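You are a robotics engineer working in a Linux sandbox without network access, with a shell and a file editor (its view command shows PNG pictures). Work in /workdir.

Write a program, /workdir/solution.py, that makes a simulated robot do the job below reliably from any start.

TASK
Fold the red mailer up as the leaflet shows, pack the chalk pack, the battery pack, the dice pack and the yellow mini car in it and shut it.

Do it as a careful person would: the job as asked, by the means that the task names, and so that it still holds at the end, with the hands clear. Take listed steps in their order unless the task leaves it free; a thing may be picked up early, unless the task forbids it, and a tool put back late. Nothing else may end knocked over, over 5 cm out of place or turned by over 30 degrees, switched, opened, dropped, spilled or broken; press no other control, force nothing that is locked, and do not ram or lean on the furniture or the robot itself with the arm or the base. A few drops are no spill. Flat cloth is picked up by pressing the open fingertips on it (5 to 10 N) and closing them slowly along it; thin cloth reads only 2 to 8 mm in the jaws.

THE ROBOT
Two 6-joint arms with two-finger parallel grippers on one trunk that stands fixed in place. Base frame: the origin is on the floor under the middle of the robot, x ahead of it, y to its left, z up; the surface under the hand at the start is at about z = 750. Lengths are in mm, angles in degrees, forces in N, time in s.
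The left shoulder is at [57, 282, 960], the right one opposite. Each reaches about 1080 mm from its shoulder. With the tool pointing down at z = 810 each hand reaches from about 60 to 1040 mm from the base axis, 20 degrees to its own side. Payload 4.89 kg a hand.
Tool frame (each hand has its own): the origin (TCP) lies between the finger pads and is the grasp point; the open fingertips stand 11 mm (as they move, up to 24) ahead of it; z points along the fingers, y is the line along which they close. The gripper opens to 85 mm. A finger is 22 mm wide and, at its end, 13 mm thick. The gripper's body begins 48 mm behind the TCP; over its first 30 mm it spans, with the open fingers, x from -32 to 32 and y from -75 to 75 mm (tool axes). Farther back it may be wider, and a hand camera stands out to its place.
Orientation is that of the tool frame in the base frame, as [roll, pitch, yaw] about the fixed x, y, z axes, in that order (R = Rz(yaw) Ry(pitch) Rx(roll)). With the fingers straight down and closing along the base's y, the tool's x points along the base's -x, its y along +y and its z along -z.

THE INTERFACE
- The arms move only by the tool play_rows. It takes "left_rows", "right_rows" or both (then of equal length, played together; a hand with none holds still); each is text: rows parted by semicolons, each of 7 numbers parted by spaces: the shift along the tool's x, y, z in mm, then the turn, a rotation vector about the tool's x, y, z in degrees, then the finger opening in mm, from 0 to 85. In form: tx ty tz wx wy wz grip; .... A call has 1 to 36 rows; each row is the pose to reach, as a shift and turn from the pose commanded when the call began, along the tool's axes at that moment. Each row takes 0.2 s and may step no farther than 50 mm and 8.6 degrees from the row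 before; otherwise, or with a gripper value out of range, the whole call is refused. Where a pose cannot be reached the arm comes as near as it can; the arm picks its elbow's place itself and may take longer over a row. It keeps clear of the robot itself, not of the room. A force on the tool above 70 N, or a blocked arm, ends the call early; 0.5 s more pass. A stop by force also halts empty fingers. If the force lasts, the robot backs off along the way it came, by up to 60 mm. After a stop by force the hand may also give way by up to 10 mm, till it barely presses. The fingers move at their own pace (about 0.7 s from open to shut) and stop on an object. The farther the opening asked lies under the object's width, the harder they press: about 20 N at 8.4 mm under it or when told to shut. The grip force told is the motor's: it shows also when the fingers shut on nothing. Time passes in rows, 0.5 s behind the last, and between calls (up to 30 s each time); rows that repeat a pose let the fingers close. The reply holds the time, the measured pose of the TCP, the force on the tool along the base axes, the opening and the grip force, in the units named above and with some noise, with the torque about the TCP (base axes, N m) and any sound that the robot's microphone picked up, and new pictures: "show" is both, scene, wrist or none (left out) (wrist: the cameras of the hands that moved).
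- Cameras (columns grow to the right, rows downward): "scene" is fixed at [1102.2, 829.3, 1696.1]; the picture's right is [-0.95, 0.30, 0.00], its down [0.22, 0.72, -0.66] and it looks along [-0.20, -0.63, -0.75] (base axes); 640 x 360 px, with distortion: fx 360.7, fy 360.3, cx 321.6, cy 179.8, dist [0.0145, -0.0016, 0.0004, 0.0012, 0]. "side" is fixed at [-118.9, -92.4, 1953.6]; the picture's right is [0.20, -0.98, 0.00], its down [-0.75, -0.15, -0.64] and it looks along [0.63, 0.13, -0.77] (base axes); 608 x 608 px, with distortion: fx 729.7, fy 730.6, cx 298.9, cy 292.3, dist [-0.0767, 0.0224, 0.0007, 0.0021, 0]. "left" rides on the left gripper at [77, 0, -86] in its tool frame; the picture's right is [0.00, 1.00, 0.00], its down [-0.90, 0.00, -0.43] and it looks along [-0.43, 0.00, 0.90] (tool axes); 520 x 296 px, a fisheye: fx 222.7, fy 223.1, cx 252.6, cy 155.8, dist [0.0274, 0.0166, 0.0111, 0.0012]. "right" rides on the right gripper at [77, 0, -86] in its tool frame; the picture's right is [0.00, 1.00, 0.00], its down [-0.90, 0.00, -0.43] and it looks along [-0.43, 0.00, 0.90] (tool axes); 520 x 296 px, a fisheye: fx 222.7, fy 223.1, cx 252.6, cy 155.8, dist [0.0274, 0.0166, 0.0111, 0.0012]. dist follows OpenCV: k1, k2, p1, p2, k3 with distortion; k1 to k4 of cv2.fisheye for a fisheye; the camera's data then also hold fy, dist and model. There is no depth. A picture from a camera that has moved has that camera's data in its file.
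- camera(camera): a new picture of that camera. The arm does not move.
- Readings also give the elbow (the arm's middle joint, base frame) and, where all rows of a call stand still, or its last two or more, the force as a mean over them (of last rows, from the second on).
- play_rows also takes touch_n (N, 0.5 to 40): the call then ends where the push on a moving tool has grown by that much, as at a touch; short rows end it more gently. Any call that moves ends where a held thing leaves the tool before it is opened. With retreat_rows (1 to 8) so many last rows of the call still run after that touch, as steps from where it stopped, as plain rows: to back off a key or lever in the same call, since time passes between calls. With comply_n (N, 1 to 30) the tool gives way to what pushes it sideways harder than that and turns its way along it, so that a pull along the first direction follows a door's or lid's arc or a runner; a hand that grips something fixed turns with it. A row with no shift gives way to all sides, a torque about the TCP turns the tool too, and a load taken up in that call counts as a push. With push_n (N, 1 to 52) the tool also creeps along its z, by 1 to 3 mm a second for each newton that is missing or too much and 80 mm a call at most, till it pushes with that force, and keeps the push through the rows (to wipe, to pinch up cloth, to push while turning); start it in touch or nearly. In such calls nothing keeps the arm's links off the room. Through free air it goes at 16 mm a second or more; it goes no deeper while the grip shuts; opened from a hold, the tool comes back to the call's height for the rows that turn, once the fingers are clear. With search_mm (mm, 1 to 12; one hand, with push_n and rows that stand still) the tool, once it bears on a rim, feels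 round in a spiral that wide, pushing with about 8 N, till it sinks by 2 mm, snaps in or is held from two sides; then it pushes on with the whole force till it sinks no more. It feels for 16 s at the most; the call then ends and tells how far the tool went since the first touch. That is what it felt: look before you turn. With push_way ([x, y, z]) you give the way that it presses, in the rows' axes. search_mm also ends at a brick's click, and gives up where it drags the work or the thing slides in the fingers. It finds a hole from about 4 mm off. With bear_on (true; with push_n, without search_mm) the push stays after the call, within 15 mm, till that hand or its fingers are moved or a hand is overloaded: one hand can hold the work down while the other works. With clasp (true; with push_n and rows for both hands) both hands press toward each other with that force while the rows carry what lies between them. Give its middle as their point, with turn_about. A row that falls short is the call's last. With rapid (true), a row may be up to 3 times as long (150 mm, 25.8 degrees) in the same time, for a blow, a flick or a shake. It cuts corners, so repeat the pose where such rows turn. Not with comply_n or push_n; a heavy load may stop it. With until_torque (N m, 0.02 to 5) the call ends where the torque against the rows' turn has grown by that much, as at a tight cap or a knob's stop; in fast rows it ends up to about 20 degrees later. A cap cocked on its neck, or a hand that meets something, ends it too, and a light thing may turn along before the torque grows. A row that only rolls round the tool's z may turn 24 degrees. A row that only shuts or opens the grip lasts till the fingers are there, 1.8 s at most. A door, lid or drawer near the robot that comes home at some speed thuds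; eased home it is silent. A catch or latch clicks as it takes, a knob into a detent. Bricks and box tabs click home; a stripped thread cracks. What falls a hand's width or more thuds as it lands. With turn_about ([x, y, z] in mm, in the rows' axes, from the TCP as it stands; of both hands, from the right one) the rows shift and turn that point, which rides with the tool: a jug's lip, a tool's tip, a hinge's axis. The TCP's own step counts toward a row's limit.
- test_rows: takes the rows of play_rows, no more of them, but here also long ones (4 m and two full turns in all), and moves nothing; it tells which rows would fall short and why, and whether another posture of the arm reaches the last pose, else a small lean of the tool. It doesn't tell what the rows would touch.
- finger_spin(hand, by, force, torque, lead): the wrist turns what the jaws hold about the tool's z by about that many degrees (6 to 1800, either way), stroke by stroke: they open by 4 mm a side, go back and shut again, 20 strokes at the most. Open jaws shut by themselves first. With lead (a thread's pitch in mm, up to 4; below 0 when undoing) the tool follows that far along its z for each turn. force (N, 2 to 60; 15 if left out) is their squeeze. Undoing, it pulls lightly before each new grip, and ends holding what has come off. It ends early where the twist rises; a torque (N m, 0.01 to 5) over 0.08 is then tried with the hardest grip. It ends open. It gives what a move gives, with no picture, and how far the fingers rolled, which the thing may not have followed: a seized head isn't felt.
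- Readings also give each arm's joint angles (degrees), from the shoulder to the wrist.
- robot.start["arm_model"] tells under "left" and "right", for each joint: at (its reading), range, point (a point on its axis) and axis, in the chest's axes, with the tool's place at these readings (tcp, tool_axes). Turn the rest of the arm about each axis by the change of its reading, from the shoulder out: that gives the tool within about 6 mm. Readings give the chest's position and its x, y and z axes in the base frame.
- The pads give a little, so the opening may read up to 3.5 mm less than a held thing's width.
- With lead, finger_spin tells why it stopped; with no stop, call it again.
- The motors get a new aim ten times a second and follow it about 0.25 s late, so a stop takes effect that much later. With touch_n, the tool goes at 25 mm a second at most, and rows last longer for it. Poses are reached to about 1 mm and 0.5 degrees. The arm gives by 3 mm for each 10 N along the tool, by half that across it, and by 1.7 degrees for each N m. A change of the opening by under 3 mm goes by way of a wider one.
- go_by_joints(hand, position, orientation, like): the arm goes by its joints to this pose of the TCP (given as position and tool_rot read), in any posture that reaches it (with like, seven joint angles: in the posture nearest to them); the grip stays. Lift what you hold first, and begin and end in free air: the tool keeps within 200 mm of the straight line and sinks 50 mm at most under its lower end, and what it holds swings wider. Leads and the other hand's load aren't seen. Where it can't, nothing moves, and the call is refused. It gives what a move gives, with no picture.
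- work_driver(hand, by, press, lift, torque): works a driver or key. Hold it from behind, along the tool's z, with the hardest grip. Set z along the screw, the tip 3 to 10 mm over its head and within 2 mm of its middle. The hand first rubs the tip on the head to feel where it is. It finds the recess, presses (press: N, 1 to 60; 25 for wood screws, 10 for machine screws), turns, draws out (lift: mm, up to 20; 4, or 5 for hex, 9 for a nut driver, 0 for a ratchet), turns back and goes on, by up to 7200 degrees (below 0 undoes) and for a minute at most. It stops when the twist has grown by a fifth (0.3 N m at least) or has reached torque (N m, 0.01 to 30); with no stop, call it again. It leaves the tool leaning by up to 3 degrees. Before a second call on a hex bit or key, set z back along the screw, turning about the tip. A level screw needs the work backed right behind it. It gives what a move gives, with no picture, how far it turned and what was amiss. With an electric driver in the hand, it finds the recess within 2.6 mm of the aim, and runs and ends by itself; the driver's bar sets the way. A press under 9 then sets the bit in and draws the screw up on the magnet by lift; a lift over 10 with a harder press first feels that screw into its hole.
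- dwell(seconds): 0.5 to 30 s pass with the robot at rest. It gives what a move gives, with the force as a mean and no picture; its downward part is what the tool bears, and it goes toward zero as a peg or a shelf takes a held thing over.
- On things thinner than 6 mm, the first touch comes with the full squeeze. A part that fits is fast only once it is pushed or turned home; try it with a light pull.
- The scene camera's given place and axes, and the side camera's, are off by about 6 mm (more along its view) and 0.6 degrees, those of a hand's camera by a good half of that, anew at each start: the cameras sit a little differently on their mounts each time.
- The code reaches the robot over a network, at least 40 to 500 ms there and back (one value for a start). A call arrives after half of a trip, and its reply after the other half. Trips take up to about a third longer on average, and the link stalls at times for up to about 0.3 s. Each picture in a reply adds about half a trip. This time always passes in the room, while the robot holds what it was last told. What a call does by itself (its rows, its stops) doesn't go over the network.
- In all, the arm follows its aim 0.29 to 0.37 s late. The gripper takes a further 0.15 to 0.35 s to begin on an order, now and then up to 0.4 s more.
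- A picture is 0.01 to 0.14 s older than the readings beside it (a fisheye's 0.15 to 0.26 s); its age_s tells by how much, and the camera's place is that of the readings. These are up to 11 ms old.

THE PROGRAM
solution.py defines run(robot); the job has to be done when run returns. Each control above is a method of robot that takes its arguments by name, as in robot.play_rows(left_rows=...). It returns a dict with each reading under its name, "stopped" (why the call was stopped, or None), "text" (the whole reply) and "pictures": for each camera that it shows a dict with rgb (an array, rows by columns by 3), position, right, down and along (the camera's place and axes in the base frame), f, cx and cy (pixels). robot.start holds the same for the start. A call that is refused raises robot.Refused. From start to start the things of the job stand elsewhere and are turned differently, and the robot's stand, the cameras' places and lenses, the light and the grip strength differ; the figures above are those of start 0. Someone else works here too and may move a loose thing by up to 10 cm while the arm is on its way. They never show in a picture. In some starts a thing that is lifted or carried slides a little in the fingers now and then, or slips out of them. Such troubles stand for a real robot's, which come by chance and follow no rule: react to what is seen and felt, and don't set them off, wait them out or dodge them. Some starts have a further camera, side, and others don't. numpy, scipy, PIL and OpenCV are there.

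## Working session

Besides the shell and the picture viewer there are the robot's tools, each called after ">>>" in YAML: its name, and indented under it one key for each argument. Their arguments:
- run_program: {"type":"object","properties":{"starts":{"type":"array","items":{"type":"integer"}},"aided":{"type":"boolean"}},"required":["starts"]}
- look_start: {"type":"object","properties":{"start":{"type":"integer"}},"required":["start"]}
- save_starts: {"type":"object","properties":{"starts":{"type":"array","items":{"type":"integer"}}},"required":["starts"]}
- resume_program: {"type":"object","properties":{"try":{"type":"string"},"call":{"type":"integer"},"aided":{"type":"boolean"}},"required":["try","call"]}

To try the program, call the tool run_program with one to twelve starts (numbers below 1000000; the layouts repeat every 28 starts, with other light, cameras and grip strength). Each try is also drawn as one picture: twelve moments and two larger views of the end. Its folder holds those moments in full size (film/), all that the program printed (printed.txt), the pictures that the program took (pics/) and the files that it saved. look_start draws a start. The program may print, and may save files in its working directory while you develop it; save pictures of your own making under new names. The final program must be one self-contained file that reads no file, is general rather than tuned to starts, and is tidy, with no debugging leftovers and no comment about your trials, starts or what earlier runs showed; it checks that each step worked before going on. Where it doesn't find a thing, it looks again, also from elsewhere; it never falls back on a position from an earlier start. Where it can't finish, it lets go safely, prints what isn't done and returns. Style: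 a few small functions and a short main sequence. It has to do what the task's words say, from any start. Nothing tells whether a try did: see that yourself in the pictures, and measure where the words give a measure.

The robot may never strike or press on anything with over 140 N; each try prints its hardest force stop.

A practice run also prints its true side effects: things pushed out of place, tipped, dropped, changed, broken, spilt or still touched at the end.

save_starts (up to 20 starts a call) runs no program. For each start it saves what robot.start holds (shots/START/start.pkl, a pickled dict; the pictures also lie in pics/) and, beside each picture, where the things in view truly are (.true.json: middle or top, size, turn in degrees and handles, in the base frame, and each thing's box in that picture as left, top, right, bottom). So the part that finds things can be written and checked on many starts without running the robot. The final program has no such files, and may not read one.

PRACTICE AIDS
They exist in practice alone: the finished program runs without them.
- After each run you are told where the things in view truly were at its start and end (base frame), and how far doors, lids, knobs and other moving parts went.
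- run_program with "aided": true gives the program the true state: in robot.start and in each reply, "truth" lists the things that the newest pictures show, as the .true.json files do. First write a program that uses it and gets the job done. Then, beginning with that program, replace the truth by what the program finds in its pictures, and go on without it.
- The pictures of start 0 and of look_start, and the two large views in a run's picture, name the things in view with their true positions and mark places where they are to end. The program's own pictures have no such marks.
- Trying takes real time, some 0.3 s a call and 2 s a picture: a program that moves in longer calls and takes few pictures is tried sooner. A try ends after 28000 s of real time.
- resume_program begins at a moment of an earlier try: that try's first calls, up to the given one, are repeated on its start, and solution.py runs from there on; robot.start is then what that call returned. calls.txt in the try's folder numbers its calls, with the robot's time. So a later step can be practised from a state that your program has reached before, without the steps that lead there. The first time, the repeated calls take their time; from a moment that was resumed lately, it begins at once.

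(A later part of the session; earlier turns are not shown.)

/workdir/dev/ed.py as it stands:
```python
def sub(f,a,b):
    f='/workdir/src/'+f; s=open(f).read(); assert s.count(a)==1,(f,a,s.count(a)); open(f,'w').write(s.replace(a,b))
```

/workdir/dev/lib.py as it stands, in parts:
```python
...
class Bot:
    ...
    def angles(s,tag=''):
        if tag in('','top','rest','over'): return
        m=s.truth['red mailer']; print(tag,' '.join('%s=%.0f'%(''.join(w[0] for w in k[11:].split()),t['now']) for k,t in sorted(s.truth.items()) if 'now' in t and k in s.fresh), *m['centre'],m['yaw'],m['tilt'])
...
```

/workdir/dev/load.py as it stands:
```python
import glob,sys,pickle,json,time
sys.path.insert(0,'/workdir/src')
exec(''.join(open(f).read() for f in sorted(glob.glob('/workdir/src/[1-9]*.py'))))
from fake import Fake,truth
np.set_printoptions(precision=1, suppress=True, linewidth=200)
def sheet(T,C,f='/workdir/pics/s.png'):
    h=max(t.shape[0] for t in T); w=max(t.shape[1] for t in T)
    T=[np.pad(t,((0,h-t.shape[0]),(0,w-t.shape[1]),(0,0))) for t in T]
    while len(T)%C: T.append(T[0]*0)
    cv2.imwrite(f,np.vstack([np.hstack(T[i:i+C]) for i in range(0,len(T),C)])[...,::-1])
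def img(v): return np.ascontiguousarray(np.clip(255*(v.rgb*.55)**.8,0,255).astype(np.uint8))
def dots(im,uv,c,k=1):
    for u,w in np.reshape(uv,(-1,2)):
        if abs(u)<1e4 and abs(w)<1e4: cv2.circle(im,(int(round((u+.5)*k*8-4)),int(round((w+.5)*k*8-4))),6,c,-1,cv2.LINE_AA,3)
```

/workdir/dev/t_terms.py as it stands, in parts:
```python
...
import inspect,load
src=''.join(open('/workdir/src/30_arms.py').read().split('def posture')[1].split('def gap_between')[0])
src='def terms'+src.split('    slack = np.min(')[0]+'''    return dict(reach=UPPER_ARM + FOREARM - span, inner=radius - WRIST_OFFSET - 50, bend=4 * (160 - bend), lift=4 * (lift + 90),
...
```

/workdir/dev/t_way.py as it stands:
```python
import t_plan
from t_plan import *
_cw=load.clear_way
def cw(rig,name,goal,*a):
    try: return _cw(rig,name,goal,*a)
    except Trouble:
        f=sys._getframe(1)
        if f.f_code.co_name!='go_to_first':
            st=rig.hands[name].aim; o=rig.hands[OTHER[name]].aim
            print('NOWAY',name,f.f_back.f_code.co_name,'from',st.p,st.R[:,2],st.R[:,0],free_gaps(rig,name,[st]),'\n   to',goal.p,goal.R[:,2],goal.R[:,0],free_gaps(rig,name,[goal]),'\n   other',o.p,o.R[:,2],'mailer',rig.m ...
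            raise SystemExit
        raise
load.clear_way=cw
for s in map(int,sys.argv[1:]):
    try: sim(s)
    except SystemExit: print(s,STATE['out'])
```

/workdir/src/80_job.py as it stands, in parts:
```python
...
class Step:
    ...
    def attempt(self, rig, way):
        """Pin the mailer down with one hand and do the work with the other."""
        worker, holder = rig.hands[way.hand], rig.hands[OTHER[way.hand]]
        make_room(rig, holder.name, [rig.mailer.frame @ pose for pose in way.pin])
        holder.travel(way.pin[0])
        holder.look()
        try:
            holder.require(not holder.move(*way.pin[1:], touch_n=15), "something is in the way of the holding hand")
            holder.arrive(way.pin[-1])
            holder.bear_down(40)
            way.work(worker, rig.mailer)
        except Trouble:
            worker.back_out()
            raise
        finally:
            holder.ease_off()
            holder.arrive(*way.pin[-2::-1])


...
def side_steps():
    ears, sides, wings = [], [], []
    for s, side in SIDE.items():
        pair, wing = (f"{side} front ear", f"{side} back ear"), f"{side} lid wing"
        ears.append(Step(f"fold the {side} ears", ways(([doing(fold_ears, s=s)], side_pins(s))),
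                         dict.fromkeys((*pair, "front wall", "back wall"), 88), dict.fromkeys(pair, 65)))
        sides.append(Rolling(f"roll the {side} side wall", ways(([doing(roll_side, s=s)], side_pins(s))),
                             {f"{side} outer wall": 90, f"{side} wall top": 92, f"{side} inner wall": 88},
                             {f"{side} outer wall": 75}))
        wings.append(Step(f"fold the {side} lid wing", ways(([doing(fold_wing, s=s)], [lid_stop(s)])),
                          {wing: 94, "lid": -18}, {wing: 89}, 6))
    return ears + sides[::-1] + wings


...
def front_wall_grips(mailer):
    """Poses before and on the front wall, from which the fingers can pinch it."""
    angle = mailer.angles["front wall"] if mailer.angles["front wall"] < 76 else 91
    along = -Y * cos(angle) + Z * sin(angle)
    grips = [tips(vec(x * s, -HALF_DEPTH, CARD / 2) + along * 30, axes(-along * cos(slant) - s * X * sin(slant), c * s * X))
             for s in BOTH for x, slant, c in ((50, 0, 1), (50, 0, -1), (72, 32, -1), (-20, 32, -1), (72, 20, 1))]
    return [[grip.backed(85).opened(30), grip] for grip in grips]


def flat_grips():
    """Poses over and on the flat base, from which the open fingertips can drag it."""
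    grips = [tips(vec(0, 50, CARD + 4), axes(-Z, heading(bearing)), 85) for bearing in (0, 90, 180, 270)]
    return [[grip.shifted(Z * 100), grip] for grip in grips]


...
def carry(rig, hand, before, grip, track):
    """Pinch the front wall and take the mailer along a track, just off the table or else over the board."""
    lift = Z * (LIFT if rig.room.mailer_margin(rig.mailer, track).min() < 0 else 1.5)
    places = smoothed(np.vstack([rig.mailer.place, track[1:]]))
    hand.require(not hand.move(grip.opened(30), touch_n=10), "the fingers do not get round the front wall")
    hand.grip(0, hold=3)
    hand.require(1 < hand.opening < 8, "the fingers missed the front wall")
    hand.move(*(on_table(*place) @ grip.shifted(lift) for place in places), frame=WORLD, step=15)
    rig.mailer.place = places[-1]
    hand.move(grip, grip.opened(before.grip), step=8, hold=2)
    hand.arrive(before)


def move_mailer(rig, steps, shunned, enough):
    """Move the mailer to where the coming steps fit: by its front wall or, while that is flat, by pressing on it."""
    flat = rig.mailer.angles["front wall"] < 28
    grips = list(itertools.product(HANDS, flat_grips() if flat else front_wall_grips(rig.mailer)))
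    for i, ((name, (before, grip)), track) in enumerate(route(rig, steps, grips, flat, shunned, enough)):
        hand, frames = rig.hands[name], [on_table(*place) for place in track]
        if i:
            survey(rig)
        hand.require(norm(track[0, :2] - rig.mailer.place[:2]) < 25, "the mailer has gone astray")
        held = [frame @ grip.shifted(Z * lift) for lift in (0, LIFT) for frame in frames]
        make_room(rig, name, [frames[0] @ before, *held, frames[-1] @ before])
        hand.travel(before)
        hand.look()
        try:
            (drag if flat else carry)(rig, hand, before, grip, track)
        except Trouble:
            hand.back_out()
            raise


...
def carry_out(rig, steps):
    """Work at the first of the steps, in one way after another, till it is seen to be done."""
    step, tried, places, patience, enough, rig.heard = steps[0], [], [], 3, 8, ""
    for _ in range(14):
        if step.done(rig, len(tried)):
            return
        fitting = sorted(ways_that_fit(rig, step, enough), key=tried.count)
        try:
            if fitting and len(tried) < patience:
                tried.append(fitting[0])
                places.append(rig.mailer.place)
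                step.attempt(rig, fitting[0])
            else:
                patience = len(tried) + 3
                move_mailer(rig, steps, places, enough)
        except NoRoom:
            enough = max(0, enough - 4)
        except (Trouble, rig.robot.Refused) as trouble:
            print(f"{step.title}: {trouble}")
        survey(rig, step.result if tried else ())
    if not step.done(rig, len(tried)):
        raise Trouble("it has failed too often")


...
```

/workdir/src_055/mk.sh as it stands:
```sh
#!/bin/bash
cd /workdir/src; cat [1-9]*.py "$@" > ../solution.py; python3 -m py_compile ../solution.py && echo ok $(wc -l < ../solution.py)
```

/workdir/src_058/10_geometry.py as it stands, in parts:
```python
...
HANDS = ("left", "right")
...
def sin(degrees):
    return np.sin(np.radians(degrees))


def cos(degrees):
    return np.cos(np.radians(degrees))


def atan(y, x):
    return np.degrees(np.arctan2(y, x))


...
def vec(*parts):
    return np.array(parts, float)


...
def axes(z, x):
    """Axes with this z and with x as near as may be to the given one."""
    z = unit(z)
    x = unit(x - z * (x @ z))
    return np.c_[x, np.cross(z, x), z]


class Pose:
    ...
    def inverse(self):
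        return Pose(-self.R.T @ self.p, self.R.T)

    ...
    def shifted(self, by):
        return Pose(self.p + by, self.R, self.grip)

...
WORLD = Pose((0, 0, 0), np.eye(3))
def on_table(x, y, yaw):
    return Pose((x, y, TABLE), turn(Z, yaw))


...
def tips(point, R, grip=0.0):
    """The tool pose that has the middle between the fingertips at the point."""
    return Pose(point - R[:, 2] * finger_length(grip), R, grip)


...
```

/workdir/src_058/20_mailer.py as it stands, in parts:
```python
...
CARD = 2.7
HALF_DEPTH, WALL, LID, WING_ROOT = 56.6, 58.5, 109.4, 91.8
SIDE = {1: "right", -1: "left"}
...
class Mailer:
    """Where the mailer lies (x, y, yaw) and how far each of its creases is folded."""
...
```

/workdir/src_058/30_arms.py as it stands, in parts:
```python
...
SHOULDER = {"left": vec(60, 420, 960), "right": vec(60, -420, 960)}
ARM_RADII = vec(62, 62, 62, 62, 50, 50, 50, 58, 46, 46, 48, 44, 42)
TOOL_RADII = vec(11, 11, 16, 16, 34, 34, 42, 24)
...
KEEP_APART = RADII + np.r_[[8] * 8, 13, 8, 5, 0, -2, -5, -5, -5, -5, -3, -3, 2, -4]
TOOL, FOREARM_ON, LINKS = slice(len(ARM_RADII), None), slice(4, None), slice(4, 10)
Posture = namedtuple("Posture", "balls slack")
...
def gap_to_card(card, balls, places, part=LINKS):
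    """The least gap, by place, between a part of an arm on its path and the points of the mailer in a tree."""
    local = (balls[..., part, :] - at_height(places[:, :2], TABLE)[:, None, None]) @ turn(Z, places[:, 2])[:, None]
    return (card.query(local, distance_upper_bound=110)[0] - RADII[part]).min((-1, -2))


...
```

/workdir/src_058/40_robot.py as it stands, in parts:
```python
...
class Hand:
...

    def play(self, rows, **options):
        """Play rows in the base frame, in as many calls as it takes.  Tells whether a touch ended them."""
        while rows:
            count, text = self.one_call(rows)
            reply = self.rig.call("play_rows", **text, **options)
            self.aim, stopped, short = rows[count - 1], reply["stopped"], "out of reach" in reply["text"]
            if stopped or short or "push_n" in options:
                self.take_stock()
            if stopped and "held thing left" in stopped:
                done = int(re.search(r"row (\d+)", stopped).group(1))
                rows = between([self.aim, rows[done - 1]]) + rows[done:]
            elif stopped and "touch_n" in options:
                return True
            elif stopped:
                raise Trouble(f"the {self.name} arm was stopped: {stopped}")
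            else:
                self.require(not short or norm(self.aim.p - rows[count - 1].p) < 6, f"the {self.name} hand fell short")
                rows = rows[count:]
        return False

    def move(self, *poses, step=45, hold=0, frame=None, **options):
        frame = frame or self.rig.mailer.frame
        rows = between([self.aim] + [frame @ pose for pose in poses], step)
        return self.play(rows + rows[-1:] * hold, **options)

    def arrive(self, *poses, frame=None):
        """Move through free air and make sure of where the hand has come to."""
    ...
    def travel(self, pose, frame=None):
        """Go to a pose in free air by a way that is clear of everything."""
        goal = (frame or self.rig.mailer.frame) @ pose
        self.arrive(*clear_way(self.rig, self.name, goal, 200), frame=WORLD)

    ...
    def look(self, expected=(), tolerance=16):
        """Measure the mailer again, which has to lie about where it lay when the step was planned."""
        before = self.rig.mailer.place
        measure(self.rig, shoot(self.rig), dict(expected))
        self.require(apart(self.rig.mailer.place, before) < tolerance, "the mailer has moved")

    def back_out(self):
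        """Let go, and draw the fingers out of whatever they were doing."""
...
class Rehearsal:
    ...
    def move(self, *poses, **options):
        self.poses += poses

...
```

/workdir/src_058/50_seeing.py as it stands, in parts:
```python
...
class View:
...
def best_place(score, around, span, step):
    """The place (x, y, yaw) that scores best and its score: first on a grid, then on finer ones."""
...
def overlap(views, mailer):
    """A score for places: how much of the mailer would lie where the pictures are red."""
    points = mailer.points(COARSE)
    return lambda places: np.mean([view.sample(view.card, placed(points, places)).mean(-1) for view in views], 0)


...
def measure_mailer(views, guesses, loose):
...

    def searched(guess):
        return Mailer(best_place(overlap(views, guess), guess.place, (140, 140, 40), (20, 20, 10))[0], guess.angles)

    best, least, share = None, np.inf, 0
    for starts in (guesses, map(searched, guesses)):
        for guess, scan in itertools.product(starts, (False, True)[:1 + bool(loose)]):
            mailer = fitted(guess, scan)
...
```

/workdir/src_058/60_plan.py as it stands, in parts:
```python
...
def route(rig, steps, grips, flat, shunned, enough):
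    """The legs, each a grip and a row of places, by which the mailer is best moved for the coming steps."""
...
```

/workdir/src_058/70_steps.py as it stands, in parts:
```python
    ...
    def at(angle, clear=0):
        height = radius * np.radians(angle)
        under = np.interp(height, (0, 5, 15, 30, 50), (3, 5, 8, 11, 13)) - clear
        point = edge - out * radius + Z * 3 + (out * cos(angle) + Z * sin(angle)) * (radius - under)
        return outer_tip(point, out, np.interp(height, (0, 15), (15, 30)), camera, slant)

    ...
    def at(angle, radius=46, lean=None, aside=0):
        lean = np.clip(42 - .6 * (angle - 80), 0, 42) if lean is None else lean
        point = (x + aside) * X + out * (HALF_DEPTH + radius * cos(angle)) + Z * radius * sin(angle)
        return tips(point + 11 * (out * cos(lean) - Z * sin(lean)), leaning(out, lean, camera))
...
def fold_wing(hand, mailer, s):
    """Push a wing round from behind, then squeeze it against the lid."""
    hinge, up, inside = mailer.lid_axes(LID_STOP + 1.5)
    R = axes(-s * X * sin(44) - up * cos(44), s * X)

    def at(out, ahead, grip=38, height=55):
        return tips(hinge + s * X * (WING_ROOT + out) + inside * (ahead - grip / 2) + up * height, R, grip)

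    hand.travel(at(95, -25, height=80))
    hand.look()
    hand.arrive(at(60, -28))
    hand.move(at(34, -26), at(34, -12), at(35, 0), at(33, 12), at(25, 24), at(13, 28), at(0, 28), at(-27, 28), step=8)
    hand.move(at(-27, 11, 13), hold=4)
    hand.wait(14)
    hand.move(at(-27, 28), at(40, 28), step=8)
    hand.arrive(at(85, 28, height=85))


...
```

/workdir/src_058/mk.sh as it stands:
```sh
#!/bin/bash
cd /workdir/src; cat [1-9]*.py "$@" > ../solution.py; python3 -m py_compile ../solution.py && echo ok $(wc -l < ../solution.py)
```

```bash
cd /workdir/dev; cat > /tmp/e.py <<'E'
from ed import sub
# shoulder housing
sub('30_arms.py','ARM_RADII = vec(62, 62, 62, 62,','ARM_RADII = vec(84, 62, 62, 62,')
sub('30_arms.py','slice(4, None), slice(4, 10)','slice(4, None), [0, *range(4, 10)]')
sub('30_arms.py','distance_upper_bound=110','distance_upper_bound=120')
# wing
sub('70_steps.py','''    """Push a wing round from behind, then squeeze it against the lid."""''','''    """Push a wing round with one finger while the other passes well behind the lid, then squeeze wing and lid."""''')
sub('70_steps.py','''    hand.travel(at(95, -25, height=80))
    hand.look()
    hand.arrive(at(60, -28))
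    hand.move(at(34, -26), at(34, -12), at(35, 0), at(33, 12), at(25, 24), at(13, 28), at(0, 28), at(-27, 28), step=8)
''','''    arc = ((34, -26), (34, -12), (35, 0), (33, 12), (25, 23), (13, 27), (-2, 27))
    hand.travel(at(95, -25, 50, 80))
    hand.look()
    hand.arrive(at(60, -28, 50))
    hand.move(*(at(*spot, 50) for spot in arc), at(-4, 27), at(-6, 27), at(-8, 27), at(-27, 27), step=8)
''')
# wide search
sub('50_seeing.py','''    def searched(guess):
        return Mailer(best_place(overlap(views, guess), guess.place, (140, 140, 40), (20, 20, 10))[0], guess.angles)

    best, least, share = None, np.inf, 0
    for starts in (guesses, map(searched, guesses)):
''','''    def searched(span, step):
        return (Mailer(best_place(overlap(views, guess), guess.place, span, step)[0], guess.angles) for guess in guesses)

    best, least, share = None, np.inf, 0
    for starts in (guesses, searched((140, 140, 40), (20, 20, 10)), searched((280, 280, 180), (35, 35, 15))):
''')
# carrying
sub('40_robot.py','''    def play(self, rows, **options):
        """Play rows in the base frame, in as many calls as it takes.  Tells whether a touch ended them."""
''','''    def play(self, rows, laden=False, **options):
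        """Play rows in the base frame, in as many calls as it takes.  Tells whether a touch ended them.

        Card that slides off a finger counts with the robot as a thing lost, which matters only to a laden hand.
        """
''')
sub('40_robot.py','''if stopped and "held thing left" in stopped:''','''if stopped and "held thing left" in stopped and not laden:''')
sub('80_job.py','''    hand.move(*(on_table(*place) @ grip.shifted(lift) for place in places), frame=WORLD, step=15)
    rig.mailer.place = places[-1]
''','''    try:
        hand.move(*(on_table(*place) @ grip.shifted(lift) for place in places), frame=WORLD, step=15, laden=True)
    finally:
        reached = hand.aim @ grip.inverse()
        rig.mailer.place = vec(*reached.p[:2], atan(reached.R[1, 0], reached.R[0, 0]))
''')
sub('80_job.py','''    angle = mailer.angles["front wall"] if mailer.angles["front wall"] < 76 else 91
    along = -Y * cos(angle) + Z * sin(angle)
    grips = [tips(vec(x * s, -HALF_DEPTH, CARD / 2) + along * 30, axes(-along * cos(slant) - s * X * sin(slant), c * s * X))
             for s in BOTH for x, slant, c in ((50, 0, 1), (50, 0, -1), (72, 32, -1), (-20, 32, -1), (72, 20, 1))]
''','''    angle = mailer.angles["front wall"] if mailer.angles["front wall"] < 68 else 91
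    along, grips = -Y * cos(angle) + Z * sin(angle), []
    for s, side in SIDE.items():
        far = 72 if mailer.angles[f"{side} front ear"] < 45 else 48
        for x, slant, camera in ((50, 0, 1), (50, 0, -1), (far, 32, -1), (-20, 32, -1), (far, 20, 1)):
            R = axes(-along * cos(slant) - s * X * sin(slant), camera * s * X)
            grips.append(tips(vec(x * s, -HALF_DEPTH, CARD / 2) + along * 30, R))
''')
sub('80_job.py','''def move_mailer(rig, steps, shunned, enough):
    """Move the mailer to where the coming steps fit: by its front wall or, while that is flat, by pressing on it."""
    flat = rig.mailer.angles["front wall"] < 28
    grips = list(itertools.product(HANDS, flat_grips() if flat else front_wall_grips(rig.mailer)))
    for i, ((name, (before, grip)), track) in enumerate(route(rig, steps, grips, flat, shunned, enough)):
        hand, frames = rig.hands[name], [on_table(*place) for place in track]
''','''def move_mailer(rig, steps, shunned, failed, enough):
    """Move the mailer to where the coming steps fit: by its front wall or, while that is flat, by pressing on it.

    Grips that fail are noted by their numbers and given one more chance.
    """
    flat = rig.mailer.angles["front wall"] < 28
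    grips = list(itertools.product(HANDS, flat_grips() if flat else front_wall_grips(rig.mailer)))
    sound = [grip for number, grip in enumerate(grips) if failed.count(number) < 2]
    for i, ((name, (before, grip)), track) in enumerate(route(rig, steps, sound, flat, shunned, enough)):
        hand, frames = rig.hands[name], [on_table(*place) for place in track]
''')
sub('80_job.py','''        except Trouble:
            hand.back_out()
            raise


# ---------------------------------------------------------------- the job''','''        except Trouble:
            failed.append(grips.index((name, [before, grip])))
            hand.back_out()
            raise


# ---------------------------------------------------------------- the job''')
sub('80_job.py','''    step, tried, places, patience, enough, rig.heard = steps[0], [], [], 3, 8, ""
''','''    step, patience, enough, rig.heard = steps[0], 3, 8, ""
    tried, places, failed_grips = [], [], []
''')
sub('80_job.py','move_mailer(rig, steps, places, enough)','move_mailer(rig, steps, places, failed_grips, enough)')
sub('80_job.py','''{f"{side} outer wall": 90, f"{side} wall top": 92, f"{side} inner wall": 88},''','''{"front wall": 88, f"{side} outer wall": 90, f"{side} wall top": 92, f"{side} inner wall": 88},''')
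E
PYTHONPATH=. python /tmp/e.py; cat t_plan.py; cd ../src; ./mk.sh dev.py; cd ../dev; (time OMP_NUM_THREADS=1 python t_way.py 2 12 > /tmp/a.txt 2>&1 &  OMP_NUM_THREADS=1 python t_way.py 11 14 > /tmp/b.txt 2>&1; wait); cat /tmp/a.txt /tmp/b.txt
```

```text
from load import *
import resource
R=pickle.load(open('rooms.pkl','rb'))
def true_room(s):
    t=truth(s); m=t['red mailer']; b=t['goods board']
    ta,le,_=R[s]
    return Room(ta,le,vec(*b['centre'][:2],b['yaw'])),Mailer([*m['centre'][:2],m['yaw']])
Hand.felt=lambda s,d:20.
Hand.snap=Rehearsal.snap=lambda s:None
def _look(s,expected=(),tolerance=0): s.rig.mailer.angles.update(expected)
Hand.look=_look
STATE={}
def survey(rig,expected=()):
    for n in HANDS:
        if not watch(rig,n): STATE['out'].append('nowatch'+n[0])
def search(rig,name,good):
    if STATE.get(good.name): return {good:rig.mailer.frame}
    t=truth(STATE['s'])[good.name]; STATE['spot']=on_table(*t['centre'][:2],t['yaw']); return {good:STATE['spot']}
import load; load.search=search; load.shoot=lambda r,c:[0]; load.spot_good=lambda *a:STATE['spot']; load.survey=lambda r: survey(r)
_route=load.route
def rt(rig,steps,grips,*a):
    r=_route(rig,steps,grips,*a)
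    STATE['out'].append('{%s}'%' '.join('%s%d%s'%(g[0][0],[id(x) for x in grips].index(id(g))%(len(grips)//2),'^' if rig.room.mailer_margin(rig.mailer,t).min()<0 else '') for g,t in r)); return r
load.route=rt
_req=Hand.require
Hand.require=lambda s,c,t: None if any(w in t for w in('missed','get round','slipped','in the way','in the way of the h','does not go','way of the lid')) else _req(s,c,t)
def sim(s):
    STATE.clear(); STATE['s']=s; out=STATE['out']=[]; rig=Rig(Fake(s)); rig.room,rig.mailer=true_room(s); survey(rig); t0=time.time()
    out.append('%s edge %.0f'%(rig.mailer.place.round(),on_table(*rig.room.table).inverse().apply(rig.mailer.frame.p)[1]))
    steps=[*wall_steps(),*side_steps(),tuck_step(),*packing_steps(rig.room),shut_step()]
    for i,step in enumerate(steps):
        tried=[]; en=8
        for k in range(8):
            fit=sorted(ways_that_fit(rig,step,en),key=tried.count)
            try:
                if fit and k%4<3:
                    tried.append(fit[0]); mg=rate_ways(rig.room,step,rig.mailer,rig.mailer.place[None]).max()
                    step.attempt(rig,fit[0]); rig.mailer.angles.update(step.result); out.append('%d%s%.0f'%(i,fit[0].hand[0],mg))
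                    if isinstance(step,Packing): STATE[step.good.name]=1
                    survey(rig); break
                else:
                    move_mailer(rig,steps[i:],[rig.mailer.place] if fit else [],en); out.append('->%s'%rig.mailer.place.round())
            except Trouble as e:
                out.append('!%d %s'%(i,e))
                if 'no room' in str(e):
                    en-=4
                    if en<0: k=9; break
            survey(rig)
        else: k=9
        if k==9: out.append('FAIL'); break
    print(s,' '.join(out),'cpu %.0f sim %.0f mem %.0f'%(time.time()-t0,rig.readings['time_s'],resource.getrusage(0).ru_maxrss/1e3),flush=True)
if __name__=='__main__':
    for s in [int(a) for a in sys.argv[1:]]: sim(s)
ok 2047
Traceback (most recent call last):
  File "/workdir/dev/t_way.py", line 15, in <module>
    try: sim(s)
         ~~~^^^
  File "/workdir/dev/t_plan.py", line 42, in sim
    move_mailer(rig,steps[i:],[rig.mailer.place] if fit else [],en); out.append('->%s'%rig.mailer.place.round())
    ~~~~~~~~~~~^^^^^^^^^^^^^^^^^^^^^^^^^^^^^^^^^^^^^^^^^^^^^^^^^^^^
TypeError: move_mailer() missing 1 required positional argument: 'enough'
Traceback (most recent call last):
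  File "/workdir/dev/t_way.py", line 15, in <module>
    try: sim(s)
         ~~~^^^
  File "/workdir/dev/t_plan.py", line 42, in sim
    move_mailer(rig,steps[i:],[rig.mailer.place] if fit else [],en); out.append('->%s'%rig.mailer.place.round())
    ~~~~~~~~~~~^^^^^^^^^^^^^^^^^^^^^^^^^^^^^^^^^^^^^^^^^^^^^^^^^^^^
TypeError: move_mailer() missing 1 required positional argument: 'enough'
real	0m6.377s
user	0m5.886s
sys	0m0.106s
```

```bash
cd /workdir/dev; sed -i 's/\[rig.mailer.place\] if fit else \[\],en)/[rig.mailer.place] if fit else [],[],en)/' t_plan.py; (time OMP_NUM_THREADS=1 python t_way.py 2 12 > /tmp/a.txt 2>&1 &  OMP_NUM_THREADS=1 python t_way.py 11 14 > /tmp/b.txt 2>&1; wait); sleep 5; cat /tmp/a.txt /tmp/b.txt
```

```text
2 [325. 569. -87.] edge 125 0l13 {l7 r4^ l3} ->[445. 469. -27.] 1l29 {l3} ->[345. 489. 113.] 2l19 {l5} ->[385. 569. -67.] 3r17 {l7} ->[645. 289. -67.] 4l32 5l36 {l6} ->[ 425.  489. -107.] 6r16 7r32 {l7} ->[365. 389. -87.] 8l30 {r4} ->[465. 449. -77.] 9l18 10l40 11l38 12l38 13l34 {r2} ->[565. 469. -67.] 14l40 cpu 266 sim 1193 mem 157
12 [431. 515.  48.] edge 227 0l18 {l1^} ->[451. 575.  18.] 1l24 {l1} ->[371. 355.  98.] 2l25 {l4} ->[391. 315.  78.] 3l19 4r16 {l7} ->[391. 395. -92.] 5l34 6r32 7r32 8l21 {l8} ->[391. 255. 108.] 9l18 10l26 11l28 12l28 13l27 14l21 cpu 149 sim 1086 mem 158
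11 [354. 506. -97.] edge 137 0l13 {l7 r4 r0} ->[514. 466.  13.] 1l33 2l13 {l5} ->[494. 586. -87.] 3r32 {l9} ->[634. 346. -77.] 4l21 5l31 6r20 {r4} ->[354. 386. -87.] 7r31 8l32 {r4} ->[434. 366. -37.] 9l13 10r30 11r36 12r38 13r34 14l9 cpu 166 sim 1035 mem 154
14 [340. 437. -83.] edge 140 {l3} ->[420. 517. -83.] 0l13 !1 there is no room for it !1 there is no room for it {l7 r4^ r6^} ->[440. 397. -23.] {r6} ->[460. 397. -23.] 1l18 2r13 {l2} ->[340. 577. -63.] 3r19 {l9} ->[ 360.  337. -113.] 4l19 5l18 6r16 7r32 8l20 {r4} ->[440. 417. -43.] 9l14 10l40 11l40 12l40 13l40 14l21 cpu 168 sim 1121 mem 156
real	6m56.894s
user	5m32.511s
sys	0m56.034s
```

```bash
cd /workdir/src; sed -i '/hand.snap()/d' 70_steps.py; ./mk.sh dev.py; cp -r ../src ../src_059
```

```text
ok 2042
```

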